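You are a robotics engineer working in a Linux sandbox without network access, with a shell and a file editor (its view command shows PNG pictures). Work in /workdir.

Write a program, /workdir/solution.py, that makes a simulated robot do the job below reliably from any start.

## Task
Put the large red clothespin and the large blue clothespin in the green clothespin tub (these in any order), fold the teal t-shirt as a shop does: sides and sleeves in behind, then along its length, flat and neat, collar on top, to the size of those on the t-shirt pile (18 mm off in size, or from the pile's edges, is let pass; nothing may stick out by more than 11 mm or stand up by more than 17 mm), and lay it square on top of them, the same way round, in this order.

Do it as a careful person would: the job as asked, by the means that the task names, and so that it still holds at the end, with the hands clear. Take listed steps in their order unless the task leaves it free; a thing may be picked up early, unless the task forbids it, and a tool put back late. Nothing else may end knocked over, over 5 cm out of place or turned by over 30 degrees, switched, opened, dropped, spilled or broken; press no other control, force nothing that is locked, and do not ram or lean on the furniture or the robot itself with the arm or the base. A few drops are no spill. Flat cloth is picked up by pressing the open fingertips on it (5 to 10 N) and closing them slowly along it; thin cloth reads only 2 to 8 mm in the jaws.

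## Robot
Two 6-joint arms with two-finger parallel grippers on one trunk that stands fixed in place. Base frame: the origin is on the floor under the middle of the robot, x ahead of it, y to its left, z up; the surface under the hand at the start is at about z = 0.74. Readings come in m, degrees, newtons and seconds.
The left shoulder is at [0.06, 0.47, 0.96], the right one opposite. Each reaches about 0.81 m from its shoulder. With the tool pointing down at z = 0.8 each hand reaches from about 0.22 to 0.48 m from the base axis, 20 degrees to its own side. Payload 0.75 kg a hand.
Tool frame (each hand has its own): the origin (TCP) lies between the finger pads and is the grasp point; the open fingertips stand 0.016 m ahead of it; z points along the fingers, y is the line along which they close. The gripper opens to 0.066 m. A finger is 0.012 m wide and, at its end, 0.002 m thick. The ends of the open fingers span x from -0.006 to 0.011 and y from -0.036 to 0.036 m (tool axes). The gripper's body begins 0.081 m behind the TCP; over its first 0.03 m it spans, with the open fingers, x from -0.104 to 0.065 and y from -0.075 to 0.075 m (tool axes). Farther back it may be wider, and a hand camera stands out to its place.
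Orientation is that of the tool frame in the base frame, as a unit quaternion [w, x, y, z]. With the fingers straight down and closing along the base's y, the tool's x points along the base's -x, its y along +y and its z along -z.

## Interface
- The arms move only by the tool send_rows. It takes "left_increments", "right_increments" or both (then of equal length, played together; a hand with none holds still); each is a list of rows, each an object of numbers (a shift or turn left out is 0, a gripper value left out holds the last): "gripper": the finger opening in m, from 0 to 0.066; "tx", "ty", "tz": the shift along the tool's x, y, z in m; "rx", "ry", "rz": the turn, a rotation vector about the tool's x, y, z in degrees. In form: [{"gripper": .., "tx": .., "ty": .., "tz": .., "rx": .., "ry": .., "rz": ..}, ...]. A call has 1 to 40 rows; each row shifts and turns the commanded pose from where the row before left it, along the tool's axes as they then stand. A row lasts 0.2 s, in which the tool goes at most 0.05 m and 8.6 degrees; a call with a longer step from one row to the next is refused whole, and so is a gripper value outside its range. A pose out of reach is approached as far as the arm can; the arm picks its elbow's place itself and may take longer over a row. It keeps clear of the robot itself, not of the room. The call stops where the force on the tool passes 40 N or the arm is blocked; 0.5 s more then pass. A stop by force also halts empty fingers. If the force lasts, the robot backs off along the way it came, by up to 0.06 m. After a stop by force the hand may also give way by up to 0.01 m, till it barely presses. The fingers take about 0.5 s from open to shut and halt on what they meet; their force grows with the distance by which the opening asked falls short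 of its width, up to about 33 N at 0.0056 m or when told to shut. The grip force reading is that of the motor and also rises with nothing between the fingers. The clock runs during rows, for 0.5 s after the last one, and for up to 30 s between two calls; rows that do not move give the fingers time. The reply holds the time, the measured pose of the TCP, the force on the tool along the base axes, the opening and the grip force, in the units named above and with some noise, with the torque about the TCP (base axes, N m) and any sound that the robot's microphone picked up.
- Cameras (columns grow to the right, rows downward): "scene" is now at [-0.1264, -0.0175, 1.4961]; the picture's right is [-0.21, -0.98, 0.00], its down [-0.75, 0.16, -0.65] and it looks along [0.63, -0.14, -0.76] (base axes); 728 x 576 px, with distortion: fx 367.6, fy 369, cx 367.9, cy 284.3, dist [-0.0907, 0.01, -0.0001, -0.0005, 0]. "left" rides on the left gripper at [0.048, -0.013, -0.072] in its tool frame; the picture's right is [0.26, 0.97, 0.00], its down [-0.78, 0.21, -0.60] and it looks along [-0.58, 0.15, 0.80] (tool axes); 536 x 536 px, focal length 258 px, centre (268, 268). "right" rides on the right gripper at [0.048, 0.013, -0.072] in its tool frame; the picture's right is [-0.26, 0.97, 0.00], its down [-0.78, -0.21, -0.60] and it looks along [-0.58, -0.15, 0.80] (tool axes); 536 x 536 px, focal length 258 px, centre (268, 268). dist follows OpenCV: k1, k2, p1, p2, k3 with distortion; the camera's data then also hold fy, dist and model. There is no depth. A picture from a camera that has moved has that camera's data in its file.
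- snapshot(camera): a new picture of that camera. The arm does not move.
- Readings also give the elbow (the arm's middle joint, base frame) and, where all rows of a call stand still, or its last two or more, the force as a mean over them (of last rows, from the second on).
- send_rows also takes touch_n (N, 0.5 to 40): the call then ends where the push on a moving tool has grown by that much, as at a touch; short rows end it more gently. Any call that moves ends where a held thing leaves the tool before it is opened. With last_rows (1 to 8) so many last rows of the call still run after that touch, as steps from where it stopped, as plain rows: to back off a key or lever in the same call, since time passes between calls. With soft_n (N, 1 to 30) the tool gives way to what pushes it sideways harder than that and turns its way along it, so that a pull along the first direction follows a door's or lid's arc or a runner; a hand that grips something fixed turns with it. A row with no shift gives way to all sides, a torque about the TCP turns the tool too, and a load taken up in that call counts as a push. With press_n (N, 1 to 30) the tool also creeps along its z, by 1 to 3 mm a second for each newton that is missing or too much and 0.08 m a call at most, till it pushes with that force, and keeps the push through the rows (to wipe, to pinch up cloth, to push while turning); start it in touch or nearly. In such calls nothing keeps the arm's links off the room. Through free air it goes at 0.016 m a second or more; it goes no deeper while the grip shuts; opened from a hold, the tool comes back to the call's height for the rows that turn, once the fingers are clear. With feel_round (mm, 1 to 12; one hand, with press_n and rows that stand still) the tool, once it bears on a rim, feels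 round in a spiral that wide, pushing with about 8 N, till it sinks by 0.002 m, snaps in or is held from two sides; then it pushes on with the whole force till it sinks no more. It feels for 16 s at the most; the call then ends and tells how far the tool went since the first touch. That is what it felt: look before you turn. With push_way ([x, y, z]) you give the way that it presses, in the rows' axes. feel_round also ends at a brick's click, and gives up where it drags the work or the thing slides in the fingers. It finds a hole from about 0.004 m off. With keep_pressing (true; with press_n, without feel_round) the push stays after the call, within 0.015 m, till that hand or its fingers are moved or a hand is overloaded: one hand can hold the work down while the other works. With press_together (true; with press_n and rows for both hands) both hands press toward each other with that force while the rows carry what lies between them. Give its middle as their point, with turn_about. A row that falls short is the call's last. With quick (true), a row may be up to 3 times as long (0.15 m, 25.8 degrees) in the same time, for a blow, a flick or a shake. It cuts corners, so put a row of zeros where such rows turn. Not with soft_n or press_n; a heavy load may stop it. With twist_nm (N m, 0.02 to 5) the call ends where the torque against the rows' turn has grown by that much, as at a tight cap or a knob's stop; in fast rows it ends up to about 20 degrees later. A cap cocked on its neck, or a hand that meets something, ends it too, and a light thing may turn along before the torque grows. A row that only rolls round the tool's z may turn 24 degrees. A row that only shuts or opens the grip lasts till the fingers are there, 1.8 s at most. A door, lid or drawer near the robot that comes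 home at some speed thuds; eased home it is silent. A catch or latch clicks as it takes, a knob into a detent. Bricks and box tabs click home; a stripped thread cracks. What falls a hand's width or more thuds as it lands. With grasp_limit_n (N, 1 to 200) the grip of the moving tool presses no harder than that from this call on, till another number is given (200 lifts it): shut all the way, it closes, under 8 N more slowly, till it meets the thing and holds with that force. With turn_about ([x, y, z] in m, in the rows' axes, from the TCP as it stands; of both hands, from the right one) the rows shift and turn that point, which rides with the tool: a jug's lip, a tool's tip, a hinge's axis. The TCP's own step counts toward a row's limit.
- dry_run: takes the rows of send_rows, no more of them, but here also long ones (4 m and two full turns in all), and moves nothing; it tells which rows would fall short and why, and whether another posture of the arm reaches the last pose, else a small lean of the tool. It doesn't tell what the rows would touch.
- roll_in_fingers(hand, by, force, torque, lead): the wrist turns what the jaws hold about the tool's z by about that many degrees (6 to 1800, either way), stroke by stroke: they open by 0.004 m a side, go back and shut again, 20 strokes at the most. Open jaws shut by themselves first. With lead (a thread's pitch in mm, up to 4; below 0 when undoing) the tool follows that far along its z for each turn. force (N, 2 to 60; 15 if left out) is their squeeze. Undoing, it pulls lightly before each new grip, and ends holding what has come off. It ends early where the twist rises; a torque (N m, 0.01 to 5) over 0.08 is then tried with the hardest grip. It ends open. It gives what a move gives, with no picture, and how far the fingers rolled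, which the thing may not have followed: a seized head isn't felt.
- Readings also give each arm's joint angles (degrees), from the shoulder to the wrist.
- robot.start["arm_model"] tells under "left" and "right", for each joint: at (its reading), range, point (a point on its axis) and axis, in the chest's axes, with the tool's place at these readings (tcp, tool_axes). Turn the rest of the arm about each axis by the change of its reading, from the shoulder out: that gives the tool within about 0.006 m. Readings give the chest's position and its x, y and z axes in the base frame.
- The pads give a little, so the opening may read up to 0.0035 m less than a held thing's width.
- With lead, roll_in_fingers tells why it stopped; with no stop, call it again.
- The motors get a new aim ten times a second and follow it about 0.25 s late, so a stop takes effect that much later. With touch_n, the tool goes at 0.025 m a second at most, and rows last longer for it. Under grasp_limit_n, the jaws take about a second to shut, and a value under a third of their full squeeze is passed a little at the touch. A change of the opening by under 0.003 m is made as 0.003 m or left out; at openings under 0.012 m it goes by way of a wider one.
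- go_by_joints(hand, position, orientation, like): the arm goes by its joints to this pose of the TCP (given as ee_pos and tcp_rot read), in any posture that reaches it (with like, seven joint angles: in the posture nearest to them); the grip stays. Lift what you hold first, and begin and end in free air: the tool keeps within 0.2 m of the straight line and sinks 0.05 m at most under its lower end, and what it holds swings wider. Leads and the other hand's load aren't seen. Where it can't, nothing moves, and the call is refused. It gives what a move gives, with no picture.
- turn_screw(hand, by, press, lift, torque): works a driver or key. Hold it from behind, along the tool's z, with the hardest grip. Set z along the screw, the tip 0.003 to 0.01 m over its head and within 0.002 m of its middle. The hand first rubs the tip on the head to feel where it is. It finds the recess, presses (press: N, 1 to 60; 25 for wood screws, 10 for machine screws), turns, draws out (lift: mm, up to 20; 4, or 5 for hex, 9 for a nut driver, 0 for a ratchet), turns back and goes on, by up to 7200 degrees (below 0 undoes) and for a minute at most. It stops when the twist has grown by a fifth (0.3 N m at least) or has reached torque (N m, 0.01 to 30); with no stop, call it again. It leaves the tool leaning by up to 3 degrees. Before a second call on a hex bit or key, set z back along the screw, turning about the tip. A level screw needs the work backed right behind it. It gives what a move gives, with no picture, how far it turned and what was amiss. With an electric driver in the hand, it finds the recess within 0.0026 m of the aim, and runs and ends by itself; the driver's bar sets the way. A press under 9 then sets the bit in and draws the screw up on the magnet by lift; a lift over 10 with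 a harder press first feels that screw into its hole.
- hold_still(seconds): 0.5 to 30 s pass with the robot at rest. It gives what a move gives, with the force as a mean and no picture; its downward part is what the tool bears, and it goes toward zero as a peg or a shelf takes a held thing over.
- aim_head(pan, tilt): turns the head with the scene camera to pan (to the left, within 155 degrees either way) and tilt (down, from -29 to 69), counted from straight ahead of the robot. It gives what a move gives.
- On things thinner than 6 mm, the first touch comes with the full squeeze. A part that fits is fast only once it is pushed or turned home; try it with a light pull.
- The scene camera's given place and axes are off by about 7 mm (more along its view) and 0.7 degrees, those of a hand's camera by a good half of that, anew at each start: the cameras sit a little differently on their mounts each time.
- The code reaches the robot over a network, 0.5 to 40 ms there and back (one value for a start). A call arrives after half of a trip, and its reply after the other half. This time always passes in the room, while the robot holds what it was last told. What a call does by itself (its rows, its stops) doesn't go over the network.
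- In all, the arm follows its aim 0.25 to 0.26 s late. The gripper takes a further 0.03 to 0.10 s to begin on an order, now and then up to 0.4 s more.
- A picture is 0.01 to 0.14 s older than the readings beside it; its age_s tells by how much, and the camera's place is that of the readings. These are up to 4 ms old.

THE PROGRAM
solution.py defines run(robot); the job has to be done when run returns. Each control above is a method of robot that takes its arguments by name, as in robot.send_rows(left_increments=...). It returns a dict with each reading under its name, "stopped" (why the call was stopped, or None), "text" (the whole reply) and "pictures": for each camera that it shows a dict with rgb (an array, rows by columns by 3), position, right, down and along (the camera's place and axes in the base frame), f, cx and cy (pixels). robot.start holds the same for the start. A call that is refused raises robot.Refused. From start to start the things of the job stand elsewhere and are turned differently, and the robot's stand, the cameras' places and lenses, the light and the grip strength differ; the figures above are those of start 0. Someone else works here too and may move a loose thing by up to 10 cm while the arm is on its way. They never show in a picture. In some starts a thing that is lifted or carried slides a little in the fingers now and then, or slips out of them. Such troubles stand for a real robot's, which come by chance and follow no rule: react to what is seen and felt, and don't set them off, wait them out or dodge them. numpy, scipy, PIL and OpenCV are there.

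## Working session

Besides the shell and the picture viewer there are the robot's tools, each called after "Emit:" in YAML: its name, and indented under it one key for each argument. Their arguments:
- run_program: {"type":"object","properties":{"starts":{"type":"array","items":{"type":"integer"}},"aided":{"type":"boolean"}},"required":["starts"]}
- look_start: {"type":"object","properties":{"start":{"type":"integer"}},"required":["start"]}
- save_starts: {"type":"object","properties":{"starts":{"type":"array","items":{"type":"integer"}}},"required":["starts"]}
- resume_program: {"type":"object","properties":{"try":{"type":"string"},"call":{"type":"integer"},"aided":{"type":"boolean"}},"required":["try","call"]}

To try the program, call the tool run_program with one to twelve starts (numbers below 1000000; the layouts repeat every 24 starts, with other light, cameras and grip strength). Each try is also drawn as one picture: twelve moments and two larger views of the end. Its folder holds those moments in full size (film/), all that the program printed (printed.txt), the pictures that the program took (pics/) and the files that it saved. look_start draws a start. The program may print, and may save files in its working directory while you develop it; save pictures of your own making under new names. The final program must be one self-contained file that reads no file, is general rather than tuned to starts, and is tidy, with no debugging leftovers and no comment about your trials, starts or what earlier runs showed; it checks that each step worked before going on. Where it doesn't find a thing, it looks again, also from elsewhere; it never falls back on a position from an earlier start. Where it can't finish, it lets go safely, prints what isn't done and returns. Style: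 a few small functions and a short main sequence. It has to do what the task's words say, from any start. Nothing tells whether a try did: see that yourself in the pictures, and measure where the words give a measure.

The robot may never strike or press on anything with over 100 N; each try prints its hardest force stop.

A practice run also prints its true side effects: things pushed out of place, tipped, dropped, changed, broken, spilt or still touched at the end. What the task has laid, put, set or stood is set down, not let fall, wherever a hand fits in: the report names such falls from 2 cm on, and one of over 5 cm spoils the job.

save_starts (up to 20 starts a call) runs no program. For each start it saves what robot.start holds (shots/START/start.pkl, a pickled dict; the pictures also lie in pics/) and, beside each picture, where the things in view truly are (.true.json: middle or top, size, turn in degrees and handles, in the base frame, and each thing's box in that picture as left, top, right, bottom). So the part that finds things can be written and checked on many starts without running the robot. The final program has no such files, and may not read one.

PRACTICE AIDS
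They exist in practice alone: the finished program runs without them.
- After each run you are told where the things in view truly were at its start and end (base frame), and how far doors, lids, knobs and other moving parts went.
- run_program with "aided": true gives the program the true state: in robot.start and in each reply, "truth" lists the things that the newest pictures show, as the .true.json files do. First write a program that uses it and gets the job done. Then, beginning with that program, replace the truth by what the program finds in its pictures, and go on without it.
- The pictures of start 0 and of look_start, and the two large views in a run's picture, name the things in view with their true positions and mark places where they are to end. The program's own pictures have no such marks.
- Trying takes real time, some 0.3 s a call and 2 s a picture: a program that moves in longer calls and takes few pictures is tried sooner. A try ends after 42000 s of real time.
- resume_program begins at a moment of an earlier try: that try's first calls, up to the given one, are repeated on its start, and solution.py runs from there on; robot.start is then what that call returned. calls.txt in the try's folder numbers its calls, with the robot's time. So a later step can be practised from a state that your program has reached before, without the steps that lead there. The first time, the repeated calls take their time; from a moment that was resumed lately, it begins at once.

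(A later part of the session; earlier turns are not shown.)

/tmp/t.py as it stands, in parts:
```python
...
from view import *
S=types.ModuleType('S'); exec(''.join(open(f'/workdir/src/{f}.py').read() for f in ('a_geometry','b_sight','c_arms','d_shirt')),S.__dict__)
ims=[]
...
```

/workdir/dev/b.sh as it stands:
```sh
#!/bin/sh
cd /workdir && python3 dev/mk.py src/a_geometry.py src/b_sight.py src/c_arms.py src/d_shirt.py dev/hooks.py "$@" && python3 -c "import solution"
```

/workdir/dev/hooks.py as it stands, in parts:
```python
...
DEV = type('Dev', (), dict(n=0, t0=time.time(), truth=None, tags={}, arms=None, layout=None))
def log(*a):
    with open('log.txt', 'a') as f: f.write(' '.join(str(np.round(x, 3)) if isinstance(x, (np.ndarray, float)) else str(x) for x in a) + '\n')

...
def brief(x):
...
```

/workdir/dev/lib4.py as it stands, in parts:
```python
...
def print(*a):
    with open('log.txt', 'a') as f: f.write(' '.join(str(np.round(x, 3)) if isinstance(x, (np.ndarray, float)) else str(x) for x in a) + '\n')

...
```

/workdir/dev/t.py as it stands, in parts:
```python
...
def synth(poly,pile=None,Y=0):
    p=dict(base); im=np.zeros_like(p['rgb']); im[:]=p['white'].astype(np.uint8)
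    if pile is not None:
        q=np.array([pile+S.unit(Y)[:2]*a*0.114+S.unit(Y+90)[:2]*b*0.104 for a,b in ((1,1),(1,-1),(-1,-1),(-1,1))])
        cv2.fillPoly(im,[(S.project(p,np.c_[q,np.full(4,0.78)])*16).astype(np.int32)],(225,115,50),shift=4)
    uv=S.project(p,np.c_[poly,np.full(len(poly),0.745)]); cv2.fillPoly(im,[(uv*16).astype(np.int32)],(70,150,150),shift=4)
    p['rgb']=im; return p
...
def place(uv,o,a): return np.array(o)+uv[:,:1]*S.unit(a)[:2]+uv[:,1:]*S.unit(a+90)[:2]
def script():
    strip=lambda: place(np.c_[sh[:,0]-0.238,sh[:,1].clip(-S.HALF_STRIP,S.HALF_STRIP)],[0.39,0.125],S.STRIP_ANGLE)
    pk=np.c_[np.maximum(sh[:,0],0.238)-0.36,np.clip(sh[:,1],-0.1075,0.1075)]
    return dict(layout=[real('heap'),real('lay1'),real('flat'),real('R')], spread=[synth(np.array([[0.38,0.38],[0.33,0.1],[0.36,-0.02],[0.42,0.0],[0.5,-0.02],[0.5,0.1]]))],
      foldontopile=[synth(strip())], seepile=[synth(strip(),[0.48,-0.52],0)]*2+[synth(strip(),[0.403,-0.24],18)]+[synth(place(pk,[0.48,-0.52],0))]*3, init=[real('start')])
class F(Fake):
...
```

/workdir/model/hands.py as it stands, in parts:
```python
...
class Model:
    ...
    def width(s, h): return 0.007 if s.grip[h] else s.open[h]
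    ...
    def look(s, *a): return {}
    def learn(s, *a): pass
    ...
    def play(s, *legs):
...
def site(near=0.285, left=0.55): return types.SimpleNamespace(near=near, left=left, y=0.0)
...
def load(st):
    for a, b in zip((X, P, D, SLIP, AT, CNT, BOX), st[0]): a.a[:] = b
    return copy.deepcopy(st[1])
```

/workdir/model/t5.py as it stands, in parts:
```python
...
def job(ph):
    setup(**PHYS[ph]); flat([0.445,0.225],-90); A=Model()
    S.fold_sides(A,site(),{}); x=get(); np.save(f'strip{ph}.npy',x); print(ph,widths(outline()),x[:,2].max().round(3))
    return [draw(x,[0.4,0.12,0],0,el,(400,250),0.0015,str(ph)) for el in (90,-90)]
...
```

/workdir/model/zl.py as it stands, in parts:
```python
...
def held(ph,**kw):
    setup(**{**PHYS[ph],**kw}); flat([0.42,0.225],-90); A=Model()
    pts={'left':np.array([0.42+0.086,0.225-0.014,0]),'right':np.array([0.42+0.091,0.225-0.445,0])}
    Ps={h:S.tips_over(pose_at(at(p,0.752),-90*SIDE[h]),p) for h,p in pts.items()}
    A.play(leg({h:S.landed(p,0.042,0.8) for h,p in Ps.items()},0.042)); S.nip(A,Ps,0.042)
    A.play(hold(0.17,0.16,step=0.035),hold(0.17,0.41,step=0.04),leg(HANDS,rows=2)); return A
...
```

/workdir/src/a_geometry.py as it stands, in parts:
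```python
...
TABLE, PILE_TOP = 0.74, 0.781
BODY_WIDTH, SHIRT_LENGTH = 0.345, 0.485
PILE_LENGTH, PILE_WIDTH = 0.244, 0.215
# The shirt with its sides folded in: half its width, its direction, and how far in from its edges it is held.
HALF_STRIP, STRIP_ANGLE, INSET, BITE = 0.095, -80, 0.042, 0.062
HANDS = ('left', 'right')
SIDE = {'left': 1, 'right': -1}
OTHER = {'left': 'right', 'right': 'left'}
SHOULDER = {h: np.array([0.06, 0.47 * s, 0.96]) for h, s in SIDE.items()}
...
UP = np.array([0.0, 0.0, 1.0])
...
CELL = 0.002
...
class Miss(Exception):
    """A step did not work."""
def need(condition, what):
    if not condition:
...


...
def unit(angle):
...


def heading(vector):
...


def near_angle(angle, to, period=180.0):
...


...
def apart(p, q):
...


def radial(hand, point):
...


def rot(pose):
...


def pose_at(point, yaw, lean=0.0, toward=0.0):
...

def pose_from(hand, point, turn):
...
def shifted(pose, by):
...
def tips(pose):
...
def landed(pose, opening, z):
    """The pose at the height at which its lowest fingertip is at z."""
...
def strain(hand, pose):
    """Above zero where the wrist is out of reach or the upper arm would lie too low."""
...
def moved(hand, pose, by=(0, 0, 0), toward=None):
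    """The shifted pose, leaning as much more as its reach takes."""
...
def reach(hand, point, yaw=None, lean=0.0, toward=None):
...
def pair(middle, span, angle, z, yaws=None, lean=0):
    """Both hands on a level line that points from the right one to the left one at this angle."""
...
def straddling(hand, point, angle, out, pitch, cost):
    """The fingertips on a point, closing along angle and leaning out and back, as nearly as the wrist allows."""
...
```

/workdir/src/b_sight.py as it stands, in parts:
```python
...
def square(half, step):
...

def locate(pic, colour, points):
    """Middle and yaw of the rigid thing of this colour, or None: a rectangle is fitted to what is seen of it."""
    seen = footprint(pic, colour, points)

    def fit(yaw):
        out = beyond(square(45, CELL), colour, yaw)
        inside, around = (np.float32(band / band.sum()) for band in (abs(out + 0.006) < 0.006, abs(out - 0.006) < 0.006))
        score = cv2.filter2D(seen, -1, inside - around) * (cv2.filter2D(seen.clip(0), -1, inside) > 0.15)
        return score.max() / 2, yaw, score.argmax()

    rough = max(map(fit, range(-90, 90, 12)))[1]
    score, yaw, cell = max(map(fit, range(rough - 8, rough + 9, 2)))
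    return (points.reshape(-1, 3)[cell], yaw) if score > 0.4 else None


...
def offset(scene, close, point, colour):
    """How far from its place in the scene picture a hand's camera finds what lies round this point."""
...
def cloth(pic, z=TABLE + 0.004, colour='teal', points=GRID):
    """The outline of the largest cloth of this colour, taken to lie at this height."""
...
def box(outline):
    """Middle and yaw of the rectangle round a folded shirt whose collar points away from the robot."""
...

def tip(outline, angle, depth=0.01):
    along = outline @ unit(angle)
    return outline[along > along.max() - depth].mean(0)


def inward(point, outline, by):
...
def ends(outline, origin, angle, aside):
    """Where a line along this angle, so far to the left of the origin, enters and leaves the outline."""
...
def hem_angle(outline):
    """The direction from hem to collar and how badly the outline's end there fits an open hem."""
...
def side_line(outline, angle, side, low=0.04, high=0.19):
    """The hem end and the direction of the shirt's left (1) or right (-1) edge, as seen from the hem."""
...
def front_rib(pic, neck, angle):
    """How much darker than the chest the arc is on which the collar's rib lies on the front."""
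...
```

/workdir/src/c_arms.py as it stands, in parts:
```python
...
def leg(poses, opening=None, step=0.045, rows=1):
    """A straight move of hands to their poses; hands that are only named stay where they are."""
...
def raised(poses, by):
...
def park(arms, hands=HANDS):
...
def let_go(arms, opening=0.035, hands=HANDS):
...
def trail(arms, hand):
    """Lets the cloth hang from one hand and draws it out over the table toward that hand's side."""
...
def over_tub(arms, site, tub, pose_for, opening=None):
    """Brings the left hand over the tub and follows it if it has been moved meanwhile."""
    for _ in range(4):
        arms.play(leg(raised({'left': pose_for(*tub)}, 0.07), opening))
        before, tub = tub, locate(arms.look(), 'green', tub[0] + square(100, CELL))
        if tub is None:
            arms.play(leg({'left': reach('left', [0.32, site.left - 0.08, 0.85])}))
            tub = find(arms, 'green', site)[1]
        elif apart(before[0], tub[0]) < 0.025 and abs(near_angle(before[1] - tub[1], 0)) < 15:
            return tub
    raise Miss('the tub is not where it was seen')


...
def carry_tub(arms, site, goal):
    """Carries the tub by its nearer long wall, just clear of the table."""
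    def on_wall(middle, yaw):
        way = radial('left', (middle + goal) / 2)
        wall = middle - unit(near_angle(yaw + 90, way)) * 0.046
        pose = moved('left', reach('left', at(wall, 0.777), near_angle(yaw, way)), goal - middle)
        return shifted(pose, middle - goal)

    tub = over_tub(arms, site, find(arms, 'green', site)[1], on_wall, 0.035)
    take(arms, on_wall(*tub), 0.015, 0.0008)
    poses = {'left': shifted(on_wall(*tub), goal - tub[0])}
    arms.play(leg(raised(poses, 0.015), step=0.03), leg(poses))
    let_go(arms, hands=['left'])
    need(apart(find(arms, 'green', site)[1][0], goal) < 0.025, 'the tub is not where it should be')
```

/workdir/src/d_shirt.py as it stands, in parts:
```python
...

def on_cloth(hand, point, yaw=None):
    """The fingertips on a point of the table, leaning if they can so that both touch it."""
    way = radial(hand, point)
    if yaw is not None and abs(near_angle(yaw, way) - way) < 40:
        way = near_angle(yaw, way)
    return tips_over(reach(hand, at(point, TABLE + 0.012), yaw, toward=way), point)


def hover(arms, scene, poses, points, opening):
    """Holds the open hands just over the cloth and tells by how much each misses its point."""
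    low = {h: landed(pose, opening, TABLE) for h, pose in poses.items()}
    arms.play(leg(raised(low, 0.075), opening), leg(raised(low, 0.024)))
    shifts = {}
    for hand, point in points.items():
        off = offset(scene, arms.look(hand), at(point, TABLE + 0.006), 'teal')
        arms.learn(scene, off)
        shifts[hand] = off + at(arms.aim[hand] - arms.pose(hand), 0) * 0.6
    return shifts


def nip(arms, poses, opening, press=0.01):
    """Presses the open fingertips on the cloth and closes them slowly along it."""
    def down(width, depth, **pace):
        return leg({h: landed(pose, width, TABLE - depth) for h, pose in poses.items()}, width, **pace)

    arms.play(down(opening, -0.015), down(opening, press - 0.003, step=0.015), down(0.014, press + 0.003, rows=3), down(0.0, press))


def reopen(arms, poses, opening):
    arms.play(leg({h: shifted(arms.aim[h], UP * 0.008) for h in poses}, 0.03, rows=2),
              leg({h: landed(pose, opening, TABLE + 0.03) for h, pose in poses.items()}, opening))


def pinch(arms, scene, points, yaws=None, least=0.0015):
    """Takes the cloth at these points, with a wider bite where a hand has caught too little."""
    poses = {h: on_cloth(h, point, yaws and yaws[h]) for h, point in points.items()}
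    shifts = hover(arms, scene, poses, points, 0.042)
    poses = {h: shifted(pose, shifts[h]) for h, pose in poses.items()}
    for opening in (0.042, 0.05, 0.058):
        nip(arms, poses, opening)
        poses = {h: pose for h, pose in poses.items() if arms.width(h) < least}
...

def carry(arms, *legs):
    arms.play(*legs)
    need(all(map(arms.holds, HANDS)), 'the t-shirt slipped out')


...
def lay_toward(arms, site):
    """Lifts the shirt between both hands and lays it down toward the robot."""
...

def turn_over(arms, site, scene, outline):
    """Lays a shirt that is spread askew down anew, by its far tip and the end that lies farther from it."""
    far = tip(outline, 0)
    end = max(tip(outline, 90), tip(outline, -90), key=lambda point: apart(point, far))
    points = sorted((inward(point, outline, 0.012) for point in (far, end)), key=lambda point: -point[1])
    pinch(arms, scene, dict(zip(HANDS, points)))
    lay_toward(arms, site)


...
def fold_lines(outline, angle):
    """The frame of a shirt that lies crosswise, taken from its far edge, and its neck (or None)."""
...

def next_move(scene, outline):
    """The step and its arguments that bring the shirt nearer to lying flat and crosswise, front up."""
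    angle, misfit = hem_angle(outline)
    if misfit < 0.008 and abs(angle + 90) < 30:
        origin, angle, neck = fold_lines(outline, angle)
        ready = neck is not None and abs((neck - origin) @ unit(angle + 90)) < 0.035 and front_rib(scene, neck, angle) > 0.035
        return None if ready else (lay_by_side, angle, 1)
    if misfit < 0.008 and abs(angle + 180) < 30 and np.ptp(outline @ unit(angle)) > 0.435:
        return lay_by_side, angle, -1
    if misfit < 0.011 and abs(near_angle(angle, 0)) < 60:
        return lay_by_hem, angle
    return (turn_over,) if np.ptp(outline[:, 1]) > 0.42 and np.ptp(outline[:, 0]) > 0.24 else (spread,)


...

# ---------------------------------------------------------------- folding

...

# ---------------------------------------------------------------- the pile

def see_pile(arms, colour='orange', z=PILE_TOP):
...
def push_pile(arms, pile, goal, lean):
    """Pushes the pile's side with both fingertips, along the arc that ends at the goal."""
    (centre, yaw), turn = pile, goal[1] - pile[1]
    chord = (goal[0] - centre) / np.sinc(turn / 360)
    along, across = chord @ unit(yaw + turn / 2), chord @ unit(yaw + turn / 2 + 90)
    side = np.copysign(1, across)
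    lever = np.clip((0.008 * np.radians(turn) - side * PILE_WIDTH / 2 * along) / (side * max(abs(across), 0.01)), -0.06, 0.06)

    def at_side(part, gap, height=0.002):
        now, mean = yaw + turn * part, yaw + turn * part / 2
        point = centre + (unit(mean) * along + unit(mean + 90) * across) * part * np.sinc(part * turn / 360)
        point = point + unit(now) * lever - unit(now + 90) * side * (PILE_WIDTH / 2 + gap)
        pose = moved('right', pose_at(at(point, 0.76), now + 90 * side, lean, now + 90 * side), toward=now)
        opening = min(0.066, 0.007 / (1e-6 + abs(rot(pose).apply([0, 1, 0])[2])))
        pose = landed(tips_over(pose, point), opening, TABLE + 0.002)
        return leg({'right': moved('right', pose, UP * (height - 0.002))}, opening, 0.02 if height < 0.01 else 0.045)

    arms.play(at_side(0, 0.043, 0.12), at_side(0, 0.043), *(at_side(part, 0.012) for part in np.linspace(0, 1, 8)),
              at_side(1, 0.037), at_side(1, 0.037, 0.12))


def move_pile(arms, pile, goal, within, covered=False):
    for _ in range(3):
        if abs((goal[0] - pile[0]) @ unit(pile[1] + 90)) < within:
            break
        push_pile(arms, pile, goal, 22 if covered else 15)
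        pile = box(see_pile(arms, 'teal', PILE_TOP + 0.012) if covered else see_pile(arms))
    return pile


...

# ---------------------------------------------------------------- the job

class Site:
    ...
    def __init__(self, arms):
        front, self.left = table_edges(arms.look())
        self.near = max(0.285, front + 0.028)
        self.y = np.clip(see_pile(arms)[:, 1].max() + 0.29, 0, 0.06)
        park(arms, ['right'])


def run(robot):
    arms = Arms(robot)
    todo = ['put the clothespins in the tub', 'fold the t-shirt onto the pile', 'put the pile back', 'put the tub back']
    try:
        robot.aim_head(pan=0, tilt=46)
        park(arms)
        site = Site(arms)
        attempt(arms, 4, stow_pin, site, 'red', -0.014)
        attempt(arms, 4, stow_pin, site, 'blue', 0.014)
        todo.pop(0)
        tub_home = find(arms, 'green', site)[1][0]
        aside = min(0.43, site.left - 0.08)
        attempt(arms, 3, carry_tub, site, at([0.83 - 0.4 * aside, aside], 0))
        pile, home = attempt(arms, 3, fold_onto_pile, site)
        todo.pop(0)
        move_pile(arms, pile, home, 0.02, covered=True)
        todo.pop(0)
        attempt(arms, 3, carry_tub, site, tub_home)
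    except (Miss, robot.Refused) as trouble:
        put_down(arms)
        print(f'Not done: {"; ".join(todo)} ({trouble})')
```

```bash
cd /workdir && cp -r src src023 && python3 - <<'E'
import re
def sub(f,a,b):
    s=open(f).read(); assert s.count(a)==1,(f,a,s.count(a)); open(f,'w').write(s.replace(a,b))
A,B,C,D=(f'src/{n}.py' for n in ('a_geometry','b_sight','c_arms','d_shirt'))
sub(A,'''# The shirt with its sides folded in: half its width, its direction, and how far in from its edges it is held.
HALF_STRIP, STRIP_ANGLE, INSET, BITE = 0.095, -80, 0.042, 0.062
''','''# The shirt with its sides folded in: its width and direction, and how far in from its edges it is held.
STRIP_WIDTH, STRIP_ANGLE, INSET, BITE = 0.206, -80, 0.036, 0.056
FAR_FOLD = {'left': 0.084, 'right': 0.091}
''')
sub(B,"def locate(pic, colour, points):","def locate(pic, colour, points, least=0.4):")
sub(B,"if score > 0.4 else None","if score > least else None")
sub(B,'''def tip(outline''','''def area(outline):
    return cv2.contourArea(outline[:, :2].astype(np.float32))


def tip(outline''')
sub(C,"tub[0] + square(100, CELL))","tub[0] + square(100, CELL), 0.3)")
sub(C,"goal) < 0.025, 'the tub","goal) < 0.035, 'the tub")
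s=open(D).read()
def swap(name,new,until):
    global s
    i=s.index(f'def {name}('); j=s.index(until,i); s=s[:i]+new.lstrip('\n')+'\n\n'+s[j:]
swap('on_cloth','''
def on_cloth(hand, point, yaw=None):
    """The fingertips on a point of the table, leaning if they can so that both touch it."""
    way = radial(hand, point)
    if yaw is not None and abs(near_angle(yaw, way) - way) < 40:
        way = near_angle(yaw, way)
    pose = reach(hand, point + UP * (TABLE + 0.012), yaw, toward=way)
    return shifted(pose, point + UP * TABLE - tips(pose))


def sunk(poses, opening, depth):
    """The poses with their lower fingertips this far below what they stand on."""
    return {h: landed(pose, opening, tips(pose)[2] - depth) for h, pose in poses.items()}


def hover(arms, poses, opening):
    """Holds the open hands just over the cloth and corrects their poses for what the arms lag."""
    low = sunk(poses, opening, 0)
    arms.play(leg(raised(low, 0.075), opening), leg(raised(low, 0.027)))
    return {h: shifted(pose, (arms.aim[h] - arms.pose(h))[:3] * [0.6, 0.6, 0.8]) for h, pose in poses.items()}


def nip(arms, poses, opening, least):
    """Presses the open fingertips on the cloth and closes them slowly along it, harder where they catch too little."""
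    hands = list(poses)
    for press in (0.012, 0.018, 0.025):
        arms.play(leg(sunk(poses, opening, -0.015), opening), leg(sunk(poses, opening, press - 0.003), step=0.015),
                  leg(sunk(poses, 0.014, press + 0.003), 0.014, rows=3), leg(sunk(poses, 0, press), 0.0))
        poses = {h: pose for h, pose in poses.items() if arms.width(h) < least}
        if not poses or press > 0.02:
            break
        opening = min(opening + 0.007, 0.066)
        arms.play(leg(sunk(poses, 0, 0), 0.03, rows=2), leg(sunk(poses, opening, -0.03), opening))
    need(all(map(arms.holds, hands)), 'the fingers caught no cloth')


def pinch(arms, scene, points, yaws=None, least=0.0015):
    """Takes the cloth at these points, which each hand looks for again from close by."""
    poses = hover(arms, {h: on_cloth(h, point, yaws and yaws[h]) for h, point in points.items()}, 0.042)
    for hand, point in points.items():
        off = offset(scene, arms.look(hand), point + UP * (TABLE + 0.006), 'teal')
        arms.learn(scene, off)
        poses[hand] = shifted(poses[hand], off)
    nip(arms, poses, 0.042, least)
    return {h: at(tips(pose), 0) for h, pose in poses.items()}
''','def carry(')
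swap('spread','''
def take_trailing(arms, holder, angle):
    """Draws the shirt out with one hand and takes the tip that trails with the other."""
    trail(arms, holder)
    scene = arms.look()
    outline = cloth(scene)
    pinch(arms, scene, {OTHER[holder]: inward(tip(outline, angle), outline, 0.012)})


def spread(arms, site, scene, outline, twice):
    """Draws a heap out by a tip, takes the tip that trails and lays the shirt down between the two."""
    first = inward(tip(outline, 85), outline, 0.016)
    if apart(first, SHOULDER['left']) > 0.695:
        pinch(arms, scene, {'right': first})
        carry_on = reach('right', [0.45, 0.08, 0.775], arms.aim['right'][3])
        arms.play(leg(raised({'right': arms.aim['right']}, 0.05)), leg({'right': carry_on}, step=0.03))
        let_go(arms, hands=['right'])
        scene = arms.look()
        outline = cloth(scene)
        first = inward(tip(outline, 85), outline, 0.016)
    pinch(arms, scene, {'left': first}, {'left': heading(first - outline.mean(0)) - 105})
    take_trailing(arms, 'left', -90 if twice else -50)
    if twice:
        arms.play(leg({'left': moved('left', arms.aim['left'], -UP * 0.09)}))
        let_go(arms, hands=['left'])
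        take_trailing(arms, 'right', 90)
    lay_toward(arms, site)
''','def turn_over(')
swap('next_move','''
def next_move(scene, outline, moves):
    """The step and its arguments that bring the shirt nearer to lying flat and crosswise, front up."""
    (angle, misfit), size = hem_angle(outline), area(outline)
    if misfit < 0.008 and abs(angle + 90) < 30 and size > 0.11:
        origin, angle, neck = fold_lines(outline, angle)
        ready = size > 0.145 and neck is not None and abs((neck - origin) @ unit(angle + 90)) < 0.035
        return None if ready and front_rib(scene, neck, angle) > 0.06 else (lay_by_side, angle, 1)
    if misfit < 0.008 and abs(angle + 180) < 30 and np.ptp(outline @ unit(angle)) > 0.435:
        return lay_by_side, angle, -1
    if misfit < (0.011 if size > 0.085 else 0.008) and abs(near_angle(angle, 0)) < 60:
        return lay_by_hem, angle
    return (turn_over,) if size > 0.075 and np.ptp(outline[:, 1]) > 0.42 else (spread, bool(moves))


def lay_out(arms, site):
    moves = []
    while len(moves) < 16:
        scene = arms.look()
        outline = cloth(scene)
        move = next_move(scene, outline, moves)
        if move is None:
            return scene
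        step, *args = (spread, True) if moves[-3:] == [move[0]] * 3 else move
        moves.append(step)
        with suppress(Miss):
            attempt(arms, 1, step, site, scene, outline, *args)
    raise Miss('the t-shirt does not come to lie flat')
''','# ---------------------------------------------------------------- folding')
swap('fold_sides','''
def take_far_fold(arms, scene):
    """Lifts the shirt at hem and shoulder by the line on which its far side is to fold; returns that line's length."""
    outline = cloth(scene)
    origin, angle, neck = fold_lines(outline, hem_angle(outline)[0])
    u, v = unit(angle), unit(angle + 90)
    at_hem, at_shoulder = FAR_FOLD['left'], FAR_FOLD['right'] + np.clip((neck - origin) @ v, -0.02, 0.02)
    points = {'left': origin + v * at_hem + u * (ends(outline, origin, angle, at_hem)[0] + 0.014),
              'right': origin + v * at_shoulder + u * (ends(outline, origin, angle, at_shoulder)[1] - 0.017)}
    yaws = {'left': angle, 'right': angle + 180}
    points = pinch(arms, scene, points, yaws, 0.0033)
    span = apart(*points.values()) + 0.014
    carry(arms, leg(pair(sum(points.values()) / 2 - v * 0.04, span, angle + 180, 0.9, yaws), step=0.035))
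    return span


def far_fold_at(site, span, x, z, backs=(0, 0), step=0.03):
    """The held line so far beyond the strip's near edge and above the table."""
    u, v = unit(STRIP_ANGLE), unit(STRIP_ANGLE + 90)
    return leg({h: reach(h, at(site.strip, TABLE + z) + u * along + v * (x + FAR_FOLD[h] - 0.19 - back), STRIP_ANGLE + 90 - 90 * SIDE[h])
                for h, along, back in zip(HANDS, (-0.228, span - 0.228), backs)}, step=step)


def lay_in_z(arms, site, span, down, back, backs):
    """Lets the shirt hang from its far fold and lays it down in a Z, so that both sides go in behind."""
    carry(arms, far_fold_at(site, span, 0.15, 0.2, step=0.04), far_fold_at(site, span, *down[0], backs, 0.04), leg(HANDS, rows=2),
          *(far_fold_at(site, span, x, z, backs, 0.027) for x, z in down[1:]),
          *(far_fold_at(site, span, x, z, step=0.022) for x, z in back))


def fold_sides(arms, site, scene):
    span = take_far_fold(arms, scene)
    lay_in_z(arms, site, span, ((0.205, 0.413), (0.115, 0.358), (0.035, 0.278), (-0.05, 0.198), (-0.035, 0.168)),
             ((0.074, 0.116), (0.13, 0.066), (0.19, 0.028)), (0, 0.016))
    let_go(arms, 0.022)


def edges(outline, origin, angle, stations):
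    """How far to the left of a line the outline's right and left edges lie, at these distances along it."""
    return np.array([ends(outline, origin + unit(angle) * along, angle + 90, 0) for along in stations])


def strip_of(scene):
    """Outline, direction and cross-fold middle of the shirt with its sides folded in."""
    outline = cloth(scene, TABLE + 0.008)
    corners, angles = zip(*(side_line(outline, STRIP_ANGLE, side, 0.08, 0.36) for side in (1, -1)))
    origin, angle = np.mean(corners, 0), np.mean(angles)
    length = ((outline - origin) @ unit(angle)).max()
    need(length > SHIRT_LENGTH - 0.03 and np.ptp(outline @ unit(angle + 90)) < PILE_WIDTH + 0.03, 'the sides are not folded in')
    return outline, angle, origin + unit(angle) * (length / 2 - 0.002)


def take_middle(arms, outline, angle, middle):
    """Pinches all layers of the strip on its cross fold, a hand near each edge."""
    points = {h: at(middle, TABLE) + unit(angle + 90) * (edge - SIDE[h] * INSET) - unit(radial(h, middle)) * 0.005
              for h, edge in zip(('right', 'left'), ends(outline, middle, angle + 90, 0))}
    poses = {h: straddling(h, points[h], angle, 35, 0, (1, 5, 5)) for h in HANDS}
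    nip(arms, hover(arms, poses, BITE), BITE, 0.0056)


class Hang:
    """The strip as it hangs folded in half between the hands."""

    def __init__(self, arms, angle, middle):
        v = unit(angle + 90)
        self.asides = {h: (tips(arms.pose(h)) - middle) @ v for h in HANDS}
        self.outs = {h: -SIDE[h] * np.degrees(np.arcsin(rot(arms.aim[h]).apply(UP) @ v)) for h in HANDS}
        self.roll, self.wider = 22, 0.013

    def at(self, point, z, angle, pitch=0, part=1.0, step=0.03):
        return leg({h: straddling(h, at(point, z) + unit(angle + 90) * (self.asides[h] + SIDE[h] * part * self.wider / 2), angle,
                                  self.outs[h] + part * self.roll, pitch, (1, 1.2, 3)) for h in HANDS}, step=step)

    def over(self, pile, along, height, pitch, step=0.022):
        return self.at(pile[0] + unit(pile[1]) * (along - PILE_LENGTH / 2), PILE_TOP + height, pile[1], pitch, step=step)


def lift_middle(arms, hang, angle, middle, pile):
    turn = pile[1] - angle
    carry(arms, hang.at(middle, 0.82, angle, part=0.5, step=0.02), hang.at(middle - [0, 0.04, 0], 1.03, angle + turn * 0.1),
          hang.at(middle + [0.03, -0.12, 0], 1.055, angle + turn * 0.5, 10), hang.at(middle + [0.07, -0.2, 0], 1.055, angle + turn * 0.9, 25))


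def drape(arms, hang, pile):
    """Lets the hanging ends down on the pile's far edge and draws the fold to its near edge."""
    carry(arms, hang.over(pile, 0.252, 0.272, 38, 0.035), leg(HANDS, rows=2), hang.over(pile, 0.252, 0.24, 38),
          hang.over(pile, 0.235, 0.205, 38), hang.over(pile, 0.17, 0.15, 36), hang.over(pile, 0.1, 0.085, 35),
          hang.over(pile, 0.045, 0.04, 35), hang.over(pile, 0.016, 0.018, 35, 0.015))


def lay_on_pile(arms, strip, pile):
    """Lifts the strip, which folds it in half, and draws it over the pile with the hem's half below."""
    outline, angle, middle = strip
    take_middle(arms, outline, angle, middle)
    hang = Hang(arms, angle, middle)
    lift_middle(arms, hang, angle, middle, pile)
    drape(arms, hang, pile)
    leave_fold(arms)


def leave_fold(arms):
    arms.play(leg(HANDS, 0.024, rows=3),
              leg({h: moved(h, arms.aim[h], UP * 0.007 - rot(arms.aim[h]).apply(UP) * 0.035) for h in HANDS}, step=0.014))
    park(arms)
''','# ---------------------------------------------------------------- the pile')
s=s.replace("*(at_side(part, 0.012) for part","*(at_side(part, 0.012 - 0.01 * part) for part")
swap('move_pile','''
def move_pile(arms, pile, goal, covered=False):
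    """The pile goes square to the side that is pushed, so a long way is made of two arcs."""
    for _ in range(5):
        way, stage = goal[0] - pile[0], goal
        if abs(way @ unit(pile[1] + 90)) < 0.02:
            break
        if np.linalg.norm(way) > 0.19:
            yaw = np.clip(2 * near_angle(heading(way) - 90, 0) - (pile[1] + goal[1]) / 2, -33, 33)
            stage = pile[0] + unit((pile[1] + yaw) / 2 + 90) * way[1] * 0.55, yaw
        push_pile(arms, pile, stage, 22 if covered else 15)
        pile = box(see_pile(arms, 'teal', PILE_TOP + 0.012) if covered else see_pile(arms))
    return pile


def fold_onto_pile(arms, site):
    fold_sides(arms, site, lay_out(arms, site))
    strip = strip_of(arms.look())
    home = box(see_pile(arms))
    pile = move_pile(arms, home, (at([max(0.415, site.near + 0.112), strip[0][:, 1].min() - 0.098], 0), 14))
    try:
        attempt(arms, 1, lay_on_pile, strip, pile)
    except Miss:
        move_pile(arms, pile, home)
        raise
    return pile, home
''','# ---------------------------------------------------------------- the job')
s=s.replace('''        self.y = np''','''        self.strip = at([max(0.4, front + 0.185), min(0.14, self.left - 0.26)], 0)
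        self.y = np''').replace("move_pile(arms, pile, home, 0.02, covered=True)","move_pile(arms, pile, home, covered=True)")
open(D,'w').write(s)
E
cat > dev/x.py <<'E'

def experiment():
    global INSET, BITE, lay_on_pile, attempt, fold_sides
    L = DEV.layout; k = {0: 0, 1: 1, 3: 2, 4: 3, 5: 4, 6: 5, 23: 6, 10: 7, 15: 8, 16: 9, 17: 10, 7: 11}.get(L, 0)
    INSET, BITE = (0.036, 0.028, 0.044)[k % 3], (0.05, 0.06)[k // 3 % 2]
    log('VARIANT', INSET, BITE)
    LOW = ((0.074, 0.116), (0.13, 0.066), (0.19, 0.028)); ARC = ((0.08, 0.18), (0.14, 0.135), (0.18, 0.07), (0.19, 0.028))
    Z = dict(old=(((0.205, 0.413), (0.115, 0.358), (0.035, 0.278), (-0.05, 0.198), (-0.035, 0.168)), LOW),
             arc=(((0.205, 0.413), (0.115, 0.358), (0.035, 0.278), (-0.02, 0.215), (0.0, 0.2)), ARC),
             near=(((0.165, 0.413), (0.075, 0.358), (-0.005, 0.278), (-0.06, 0.215), (-0.04, 0.18)), LOW),
             nearc=(((0.165, 0.413), (0.075, 0.358), (-0.005, 0.278), (-0.03, 0.22), (-0.01, 0.2)), ARC))
    def widths(arms, site, tag):
        e = edges(cloth(arms.look('scene', tag), TABLE + 0.008), site.strip, STRIP_ANGLE, (-0.222, -0.19, -0.12, -0.04, 0.04, 0.12, 0.17))
        log('EDGES', tag, 'near', (e[:, 0] * 1000).astype(int), 'far', (e[:, 1] * 1000).astype(int))
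        return e
    def fold_sides(arms, site, scene):
        span = take_far_fold(arms, scene); score = {}
        names = [['old', 'arc', 'near'], ['arc', 'nearc', 'old'], ['near', 'old', 'nearc']][k % 3]
        for i, name in enumerate(names):
            lay_in_z(arms, site, span, *Z[name], (0, 0.016))
            e = widths(arms, site, f'z{name}')
            score[name] = abs(e[:, 0] + 0.103).mean() + 0.5 * abs(e[:, 0] + 0.103).max()
            if i == 0:
                carry(arms, far_fold_at(site, span, 0.22, 0.028, step=0.012)); widths(arms, site, 'zpull')
        best = min(score, key=score.get); log('BEST', best, score)
        if best != name: lay_in_z(arms, site, span, *Z[best], (0, 0.016)); widths(arms, site, 'zbest')
        let_go(arms, 0.022); widths(arms, site, 'zfree')
    def packet(arms, pile, tag):
        o = cloth(arms.look('scene', tag), PILE_TOP + 0.014)
        e = edges(o, pile[0], pile[1], (-0.1, -0.05, 0, 0.05, 0.085)); f = edges(o, pile[0], pile[1] - 90, (-0.08, -0.055, 0, 0.055, 0.08))
        log('PACKET', tag, 'R', (e[:, 0] * 1000).astype(int), 'L', (e[:, 1] * 1000).astype(int), 'near', (f[:, 0] * 1000).astype(int), 'far', (f[:, 1] * 1000).astype(int))
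    def lay_on_pile(arms, strip, pile):
        outline, angle, middle = strip
        take_middle(arms, outline, angle, middle)
        hang = Hang(arms, angle, middle)
        log('HANG', brief(hang), 'du', [round((tips(arms.pose(h)) - middle) @ unit(angle), 3) for h in HANDS])
        lift_middle(arms, hang, angle, middle, pile)
        tries = [(8, 0.013), (38, 0.013), (22, 0.004), (22, 0.022)]
        for i, (hang.roll, hang.wider) in enumerate([(22, 0.013)] + tries[k % 4:] + tries[:k % 4] + [(22, 0.013)]):
            if i: carry(arms, hang.over(pile, 0.11, 0.15, 36, 0.04))
            drape(arms, hang, pile)
            packet(arms, pile, f'm{hang.roll}_{round(hang.wider * 1000)}' + 'b' * (i == 5))
        leave_fold(arms); packet(arms, pile, 'end0')
        c, yaw = pile
        with suppress(Miss):
            p = pose_at(at(c + unit(yaw + 90) * 0.23, 0.778), yaw - 90, 25, yaw - 90)
            arms.play(leg({'left': moved('left', p, UP * 0.1)}, 0.066), leg({'left': moved('left', p)}))
            arms.look('left', 'side0')
            park(arms, ['left'])
    _attempt = attempt
    def attempt(arms, tries, step, *args):
        return _attempt(arms, 1 if step.__name__ == 'fold_onto_pile' else tries, step, *args)
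E
python3 - <<'E'
s=open('/workdir/dev/t.py').read()
s=s.replace("clip(-S.HALF_STRIP,S.HALF_STRIP)],[0.39,0.125]","clip(-0.103,0.103)],[X,0.14]").replace("def script():","X=float(os.environ.get('X',0.4))\ndef script():")
s=s.replace("[synth(strip(),[0.403,-0.24],18)]+[synth(place(pk,[0.48,-0.52],0))]*3,","[synth(strip(),[0.45,-0.35],18),synth(strip(),[max(0.415,X-0.045),-0.205],14)]+[synth(place(pk,[0.48,-0.52],0))]*3, widths=[synth(strip())]*9, packet=[synth(place(pk,[0.415,-0.2],14))]*9,")
open('/workdir/dev/t.py','w').write(s)
E
sh dev/b.sh dev/x.py && python3 dev/t.py 0 2>&1 | cut -c1-120 | tail -30; grep -v '!!' /tmp/dry/log.txt | tail -75 | cut -c1-170
```

```text
PLATE left [ 0.264 -0.135  0.839]
WRIST right [ 0.462 -0.128  0.944] [-80.  55. 174.] t 261.4
WRIST right [ 0.45  -0.088  0.93 ] [ -82.   60. -178.] t 261.6
WRIST right [ 0.439 -0.049  0.915] [ -83.   65. -171.] t 261.8
FAR right [0.404 0.069 0.792] 0.598
LOW right [0.404 0.069 0.792] 0.726
FAR right [0.404 0.069 0.773] 0.603
LOW right [0.404 0.069 0.773] 0.707
FAR right [0.404 0.069 0.753] 0.61
WRIST right [0.404 0.069 0.753] [ -81.   81. -173.] t 263.6
LOW right [0.404 0.069 0.753] 0.687
LOW right [0.404 0.054 0.754] 0.692
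LOW right [0.405 0.038 0.755] 0.688
LOW right [0.405 0.031 0.756] 0.703
LOW right [0.404 0.024 0.756] 0.71
LOW right [0.404 0.017 0.757] 0.718
LOW right [0.404 0.01  0.758] 0.725
WRIST right [0.404 0.003 0.759] [ -57.   74. -179.] t 265.0
LOW right [0.404 0.003 0.759] 0.732
WRIST right [ 0.405 -0.005  0.76 ] [-50.  74. 175.] t 265.2
0 273.1
#70 t=157.6 r=2 l [0.469 0.154 0.747] [-170  -26   -4] err=[0 0 0] F=[-0.2, -0.3, 0.4] w=0.007
#70 t=157.6 r=2 r [0.321 0.121 0.747] [ 9 34  8] err=[0 0 0] F=[0.2, 0.8, 0.0] w=0.007
HANG {'asides': {'left': 0.067, 'right': -0.072}, 'outs': {'left': 26.0, 'right': 35.0}, 'roll': 22, 'wider': 0.013} du [np.float64(-0.004), np.float64(0.004)]
#71 t=162.9 r=2 l [0.457 0.022 1.066] [-97  23 -48] err=[0 0 0] F=[-0.2, -0.3, 0.4] w=0.007
#71 t=162.9 r=2 r [ 0.471 -0.153  1.064] [108  11  59] err=[0 0 0] F=[0.2, 0.8, 0.0] w=0.007
#72 t=168.6 r=2 l [ 0.285 -0.153  0.81 ] [-89  38 -33] err=[0 0 0] F=[-0.2, -0.3, 0.4] w=0.007
#72 t=168.6 r=2 r [ 0.331 -0.317  0.811] [109  -4  49] err=[0 0 0] F=[0.2, 0.8, 0.0] w=0.007
#73 snap scene m22_13 own=[[0.485, -0.216, 0.743], [0.425, -0.2, 0.741], [0.506, -0.033, 0.741], [0.524, -0.251, 0.745]] neck=[0.539, -0.223, 0.742] open=0.22 top=0.819  
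PACKET m22_13 R [-75 -76 -75 -75 -35] L [127 127 127 128  81] near [-144 -145 -144 -145 -144] far [82 75 74 66 51]
#74 t=170.1 r=2 l [ 0.375 -0.131  0.943] [-87  39 -27] err=[0 0 0] F=[-0.2, -0.3, 0.4] w=0.007
#74 t=170.1 r=2 r [ 0.417 -0.295  0.942] [119  17  51] err=[0 0 0] F=[0.2, 0.8, 0.0] w=0.007
#75 t=176.2 r=2 l [ 0.284 -0.154  0.811] [-87  38 -27] err=[0 0 0] F=[-0.2, -0.3, 0.4] w=0.007
#75 t=176.2 r=2 r [ 0.33  -0.316  0.812] [109   1  42] err=[0 0 0] F=[0.2, 0.8, 0.0] w=0.007
#76 snap scene m8_13 own=[[0.485, -0.216, 0.743], [0.425, -0.2, 0.741], [0.506, -0.033, 0.741], [0.524, -0.251, 0.745]] neck=[0.539, -0.223, 0.742] open=0.22 top=0.819  [
PACKET m8_13 R [-75 -76 -75 -75 -35] L [127 127 127 128  81] near [-144 -145 -144 -145 -144] far [82 75 74 66 51]
#77 t=177.7 r=2 l [ 0.376 -0.127  0.941] [-91  36 -44] err=[0 0 0] F=[-0.2, -0.3, 0.4] w=0.007
#77 t=177.7 r=2 r [ 0.423 -0.299  0.937] [124  -8  74] err=[0 0 0] F=[0.2, 0.8, 0.0] w=0.007
#78 t=183.8 r=2 l [ 0.285 -0.152  0.81 ] [-88  36 -34] err=[0 0 0] F=[-0.2, -0.3, 0.4] w=0.007
#78 t=183.8 r=2 r [ 0.333 -0.318  0.81 ] [108  -8  55] err=[0 0 0] F=[0.2, 0.8, 0.0] w=0.007
#79 snap scene m38_13 own=[[0.485, -0.216, 0.743], [0.425, -0.2, 0.741], [0.506, -0.033, 0.741], [0.524, -0.251, 0.745]] neck=[0.539, -0.223, 0.742] open=0.22 top=0.819  
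PACKET m38_13 R [-75 -76 -75 -75 -35] L [127 127 127 128  81] near [-144 -145 -144 -145 -144] far [82 75 74 66 51]
#80 t=185.3 r=2 l [ 0.377 -0.132  0.941] [-92  38 -43] err=[0 0 0] F=[-0.2, -0.3, 0.4] w=0.007
#80 t=185.3 r=2 r [ 0.418 -0.292  0.94 ] [121   8  60] err=[0 0 0] F=[0.2, 0.8, 0.0] w=0.007
#81 t=191.4 r=2 l [ 0.286 -0.157  0.81 ] [-89  38 -33] err=[0 0 0] F=[-0.2, -0.3, 0.4] w=0.007
#81 t=191.4 r=2 r [ 0.33  -0.313  0.811] [109  -4  49] err=[0 0 0] F=[0.2, 0.8, 0.0] w=0.007
#82 snap scene m22_4 own=[[0.485, -0.216, 0.743], [0.425, -0.2, 0.741], [0.506, -0.033, 0.741], [0.524, -0.251, 0.745]] neck=[0.539, -0.223, 0.742] open=0.22 top=0.819  [
PACKET m22_4 R [-75 -76 -75 -75 -35] L [127 127 127 128  81] near [-144 -145 -144 -145 -144] far [82 75 74 66 51]
#83 t=192.9 r=2 l [ 0.375 -0.124  0.941] [-91  39 -39] err=[0 0 0] F=[-0.2, -0.3, 0.4] w=0.007
#83 t=192.9 r=2 r [ 0.42  -0.301  0.94 ] [121   8  60] err=[0 0 0] F=[0.2, 0.8, 0.0] w=0.007
#84 t=199.0 r=3 l [ 0.283 -0.148  0.81 ] [-89  38 -33] err=[0 0 0] F=[-0.2, -0.3, 0.4] w=0.007
#84 t=199.0 r=3 r [ 0.332 -0.322  0.811] [109  -4  49] err=[0 0 0] F=[0.2, 0.8, 0.0] w=0.007
#85 snap scene m22_22 own=[[0.485, -0.216, 0.743], [0.425, -0.2, 0.741], [0.506, -0.033, 0.741], [0.524, -0.251, 0.745]] neck=[0.539, -0.223, 0.742] open=0.22 top=0.819  
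PACKET m22_22 R [-75 -76 -75 -75 -35] L [127 127 127 128  81] near [-144 -145 -144 -145 -144] far [82 75 74 66 51]
#86 t=200.5 r=3 l [ 0.376 -0.128  0.941] [-92  38 -43] err=[0 0 0] F=[-0.2, -0.3, 0.4] w=0.007
#86 t=200.5 r=3 r [ 0.419 -0.297  0.94 ] [121   8  60] err=[0 0 0] F=[0.2, 0.8, 0.0] w=0.007
#87 t=206.6 r=3 l [ 0.285 -0.153  0.81 ] [-89  38 -33] err=[0 0 0] F=[-0.2, -0.3, 0.4] w=0.007
#87 t=206.6 r=3 r [ 0.331 -0.317  0.811] [109  -4  49] err=[0 0 0] F=[0.2, 0.8, 0.0] w=0.007
#88 snap scene m22_13b own=[[0.485, -0.216, 0.743], [0.425, -0.2, 0.741], [0.506, -0.033, 0.741], [0.524, -0.251, 0.745]] neck=[0.539, -0.223, 0.742] open=0.22 top=0.819 
PACKET m22_13b R [-75 -76 -75 -75 -35] L [127 127 127 128  81] near [-144 -145 -144 -145 -144] far [82 75 74 66 51]
#89 t=208.3 r=3 l [ 0.264 -0.135  0.839] [-89  38 -33] err=[0 0 0] F=[-0.2, -0.3, 0.4] w=0.024
#89 t=208.3 r=3 r [ 0.333 -0.344  0.841] [109  -4  49] err=[0 0 0] F=[0.2, 0.8, 0.0] w=0.024
#90 t=212.2 r=3 l [0.33 0.5  1.  ] [0 0 0] err=[0 0 0] F=[-0.2, -0.3, 0.4] w=0.024
#90 t=212.2 r=3 r [ 0.33 -0.5   1.  ] [0 0 0] err=[0 0 0] F=[0.2, 0.8, 0.0] w=0.024
#91 snap scene end0 own=[[0.485, -0.216, 0.743], [0.425, -0.2, 0.741], [0.506, -0.033, 0.741], [0.524, -0.251, 0.745]] neck=[0.539, -0.223, 0.742] open=0.22 top=0.819 [[0
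PACKET end0 R [-75 -76 -75 -75 -35] L [127 127 127 128  81] near [-144 -145 -144 -145 -144] far [82 75 74 66 51]
#92 t=215.7 r=3 l [0.359 0.019 0.778] [-76   6 -24] err=[0 0 0] F=[-0.2, -0.3, 0.4] w=0.066
#93 snap left side0 
#94 t=219.0 r=3 l [0.33 0.5  1.  ] [0 0 0] err=[0 0 0] F=[-0.2, -0.3, 0.4] w=0.066
>> push_pile [[[0.415, -0.204, 0.0], 14.036], [[0.459, -0.372, 0.0], 15.684], 22]
#95 t=227.1 r=3 r [ 0.418 -0.229  0.879] [-74   6 -21] err=[0 0 0] F=[0.2, 0.8, 0.0] w=0.066
#96 t=229.8 r=3 r [ 0.6  -0.6   1.12] [ 0 23 -6] err=[0 0 0] F=[0.2, 0.8, 0.0] w=0.066
#97 snap scene seepile4 own=[[0.485, -0.216, 0.743], [0.425, -0.2, 0.741], [0.506, -0.033, 0.741], [0.524, -0.251, 0.745]] neck=[0.539, -0.223, 0.742] open=0.22 top=0.819
<< box [[0.44, -0.486, 0.0], 0.0]
>> push_pile [[[0.44, -0.486, 0.0], 0.0], [[0.478, -0.519, 0.0], 0.0], 22]
#98 t=236.7 r=3 r [ 0.418 -0.37   0.879] [-90   0 -22] err=[0 0 0] F=[0.2, 0.8, 0.0] w=0.066
#99 t=239.6 r=3 r [ 0.6  -0.6   1.12] [ 0 23 -6] err=[0 0 0] F=[0.2, 0.8, 0.0] w=0.066
#100 snap scene seepile5 own=[[0.485, -0.216, 0.743], [0.425, -0.2, 0.741], [0.506, -0.033, 0.741], [0.524, -0.251, 0.745]] neck=[0.539, -0.223, 0.742] open=0.22 top=0.81
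<< box [[0.44, -0.486, 0.0], 0.0]
>> push_pile [[[0.44, -0.486, 0.0], 0.0], [[0.478, -0.519, 0.0], 0.0], 22]
#101 t=246.5 r=3 r [ 0.418 -0.37   0.879] [-90   0 -22] err=[0 0 0] F=[0.2, 0.8, 0.0] w=0.066
#102 t=249.4 r=3 r [ 0.6  -0.6   1.12] [ 0 23 -6] err=[0 0 0] F=[0.2, 0.8, 0.0] w=0.066
#103 snap scene seepile6 own=[[0.485, -0.216, 0.743], [0.425, -0.2, 0.741], [0.506, -0.033, 0.741], [0.524, -0.251, 0.745]] neck=[0.539, -0.223, 0.742] open=0.22 top=0.81
<< box [[0.44, -0.486, 0.0], 0.0]
>> push_pile [[[0.44, -0.486, 0.0], 0.0], [[0.478, -0.519, 0.0], 0.0], 22]
#104 t=256.3 r=3 r [ 0.418 -0.37   0.879] [-90   0 -22] err=[0 0 0] F=[0.2, 0.8, 0.0] w=0.066
#105 t=259.2 r=3 r [ 0.6  -0.6   1.12] [ 0 23 -6] err=[0 0 0] F=[0.2, 0.8, 0.0] w=0.066
#106 snap scene seepile7 own=[[0.485, -0.216, 0.743], [0.425, -0.2, 0.741], [0.506, -0.033, 0.741], [0.524, -0.251, 0.745]] neck=[0.539, -0.223, 0.742] open=0.22 top=0.81
<< box [[0.427, -0.084, 0.0], 0.0]
>> push_pile [[[0.427, -0.084, 0.0], 0.0], [[0.455, -0.322, 0.0], 13.374], 22]
#107 t=267.7 r=3 r [ 0.413 -0.123  0.761] [-81   3 -22] err=[   1   56 -118] F=[0.2, 0.8, 0.0] w=0.066
#108 t=270.2 r=3 r [ 0.413 -0.179  0.879] [-77   5 -21] err=[0 0 0] F=[0.2, 0.8, 0.0] w=0.066
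#109 t=273.1 r=3 r [ 0.6  -0.6   1.12] [ 0 23 -6] err=[0 0 0] F=[0.2, 0.8, 0.0] w=0.066
#110 snap scene seepile8 own=[[0.485, -0.216, 0.743], [0.425, -0.2, 0.741], [0.506, -0.033, 0.741], [0.524, -0.251, 0.745]] neck=[0.539, -0.223, 0.742] open=0.22 top=0.81
<< box [[0.427, -0.084, 0.0], 0.0]
>> carry_tub [{'left': 0.514, 'near': 0.285, 'strip': [0.411, 0.14, 0.0], 'y': 0.0}, [0.0, 0.0, 0.0]]
```

```bash
cd /workdir && python3 dev/t.py 0 2>&1 | cut -c1-120 | head -24; cat > /tmp/t.py <<'E'
import sys,types; import numpy as np
from scipy.spatial.transform import Rotation as Rot
S=types.ModuleType('S'); exec(''.join(open(f'/workdir/src/{f}.py').read() for f in ('a_geometry','b_sight','c_arms','d_shirt')),S.__dict__)
def joints(h,p,R):
    w=p-R.apply([0,0,0.216])-S.SHOULDER[h]; d=np.linalg.norm(w); yw=np.degrees(np.arctan2(w[1],w[0])); el=np.degrees(np.arcsin(w[2]/d)-np.arccos(min((d*d-0.0035)/(0.6*d),1)))
    F=Rot.from_euler('ZY',[yw,-(90+el)],degrees=True)*S.DOWN; return round(d,3),round(el),np.round((F.inv()*R).as_euler('ZYZ',degrees=True))
for al,z in ((0.252,0.272),(0.17,0.15),(0.1,0.085),(0.016,0.018)):
  for h,out in (('left',48),('right',57),('right',45)):
    for pitch in (35,):
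        yaw=14; p=S.at([0.415,-0.2],0.781+z)+S.unit(yaw)*(al-0.122)+S.unit(yaw+90)*S.SIDE[h]*0.075
        R=Rot.from_euler('xyz',[-S.SIDE[h]*out,-pitch,yaw],degrees=True)*S.rot(S.pose_at(p,-90*S.SIDE[h]))
        q=S.straddling(h,p,yaw,out,pitch,(1,1.2,3)); e=(S.rot(q)*S.rot(S.pose_at(p,-90*S.SIDE[h])).inv()).as_euler('xyz',degrees=True)
        print(al,h,out,pitch,joints(h,p,R),'->',np.round(e),round(S.strain(h,S.pose_from(h,p-R.apply(S.FINGERTIPS),R)),4))
E
python3 /tmp/t.py; python3 - <<'E'
import pickle
s=pickle.load(open('/workdir/shots/0/start.pkl','rb'))
for j in s['arm_model']['right']['joints'] if 'joints' in s['arm_model']['right'] else s['arm_model']['right'].items(): print(j)
E
```

```text
PLATE left [ 0.264 -0.135  0.839]
WRIST right [ 0.462 -0.128  0.944] [-80.  55. 174.] t 261.4
WRIST right [ 0.45  -0.088  0.93 ] [ -82.   60. -178.] t 261.6
WRIST right [ 0.439 -0.049  0.915] [ -83.   65. -171.] t 261.8
FAR right [0.404 0.069 0.792] 0.598
LOW right [0.404 0.069 0.792] 0.726
FAR right [0.404 0.069 0.773] 0.603
LOW right [0.404 0.069 0.773] 0.707
FAR right [0.404 0.069 0.753] 0.61
WRIST right [0.404 0.069 0.753] [ -81.   81. -173.] t 263.6
LOW right [0.404 0.069 0.753] 0.687
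LOW right [0.404 0.054 0.754] 0.692
LOW right [0.405 0.038 0.755] 0.688
LOW right [0.405 0.031 0.756] 0.703
LOW right [0.404 0.024 0.756] 0.71
LOW right [0.404 0.017 0.757] 0.718
LOW right [0.404 0.01  0.758] 0.725
WRIST right [0.404 0.003 0.759] [ -57.   74. -179.] t 265.0
LOW right [0.404 0.003 0.759] 0.732
WRIST right [ 0.405 -0.005  0.76 ] [-50.  74. 175.] t 265.2
0 273.1
0.252 left 48 35 (np.float64(0.59), 8, array([ 3., 41., 39.])) -> [-51. -35.  14.] 0.003
0.252 right 57 35 (np.float64(0.515), -11, array([  65.,   76., -135.])) -> [ 57. -35.  14.] -0.0369
0.252 right 45 35 (np.float64(0.505), -8, array([  55.,   66., -128.])) -> [ 45. -35.  14.] -0.0419
0.17 left 48 35 (np.float64(0.529), -20, array([33., 17.,  5.])) -> [-48. -35.  14.] -0.0239
0.17 right 57 35 (np.float64(0.404), -39, array([  74.,   67., -164.])) -> [ 57. -35.  14.] -0.0406
0.17 right 45 35 (np.float64(0.386), -37, array([  69.,   54., -158.])) -> [ 45. -35.  14.] -0.0467
0.1 left 48 35 (np.float64(0.507), -31, array([ 76.,  16., -43.])) -> [-42. -35.  14.] -0.0214
0.1 right 57 35 (np.float64(0.33), -57, array([ 80.,  65., 176.])) -> [ 48. -26.  14.] -0.0401
0.1 right 45 35 (np.float64(0.306), -55, array([ 82.,  51., 180.])) -> [ 39. -29.  14.] -0.047
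0.016 left 48 35 (np.float64(0.502), -39, array([ 96.,  23., -70.])) -> [-39. -35.  14.] -0.0154
0.016 right 57 35 (np.float64(0.258), -81, array([ 87.,  64., 151.])) -> [ 48. -11.  14.] -0.0336
0.016 right 45 35 (np.float64(0.225), -79, array([ 98.,  52., 149.])) -> [ 39. -14.  14.] -0.041
('at', [59.9, 9.97, 0.0, 73.07, 0.0, 98.09, 59.63])
('range', [[-175.0, 175.0], [-104.0, 70.0], [0.0, 0.0], [2.0, 178.0], [-175.0, 175.0], [-105.0, 126.0], [-175.0, 175.0]])
('point', [[0.06, -0.47, -0.048], [0.06, -0.47, 0.0], [0.06, -0.47, 0.0], [0.1155, -0.3743, 0.2852], [0.215, -0.2026, 0.3094], [0.2648, -0.1167, 0.3215], [0.2638, -0.1185, 0.2168]])
('axis', [[0.0, 0.0, 1.0], [-0.8652, 0.5015, 0.0], [0.0, 0.0, 0.0], [-0.8652, 0.5015, 0.0], [0.4978, 0.8588, 0.1211], [-0.8652, 0.5015, 0.0], [-0.0099, -0.0171, -0.9998]])
('slides', [False, False, False, False, False, False, False])
('tcp', [0.2629, -0.1201, 0.1218])
('tool_axes', [[-1.0, -0.0038, 0.0092], [-0.004, 0.9998, -0.017], [-0.0091, -0.0171, -0.9998]])
```

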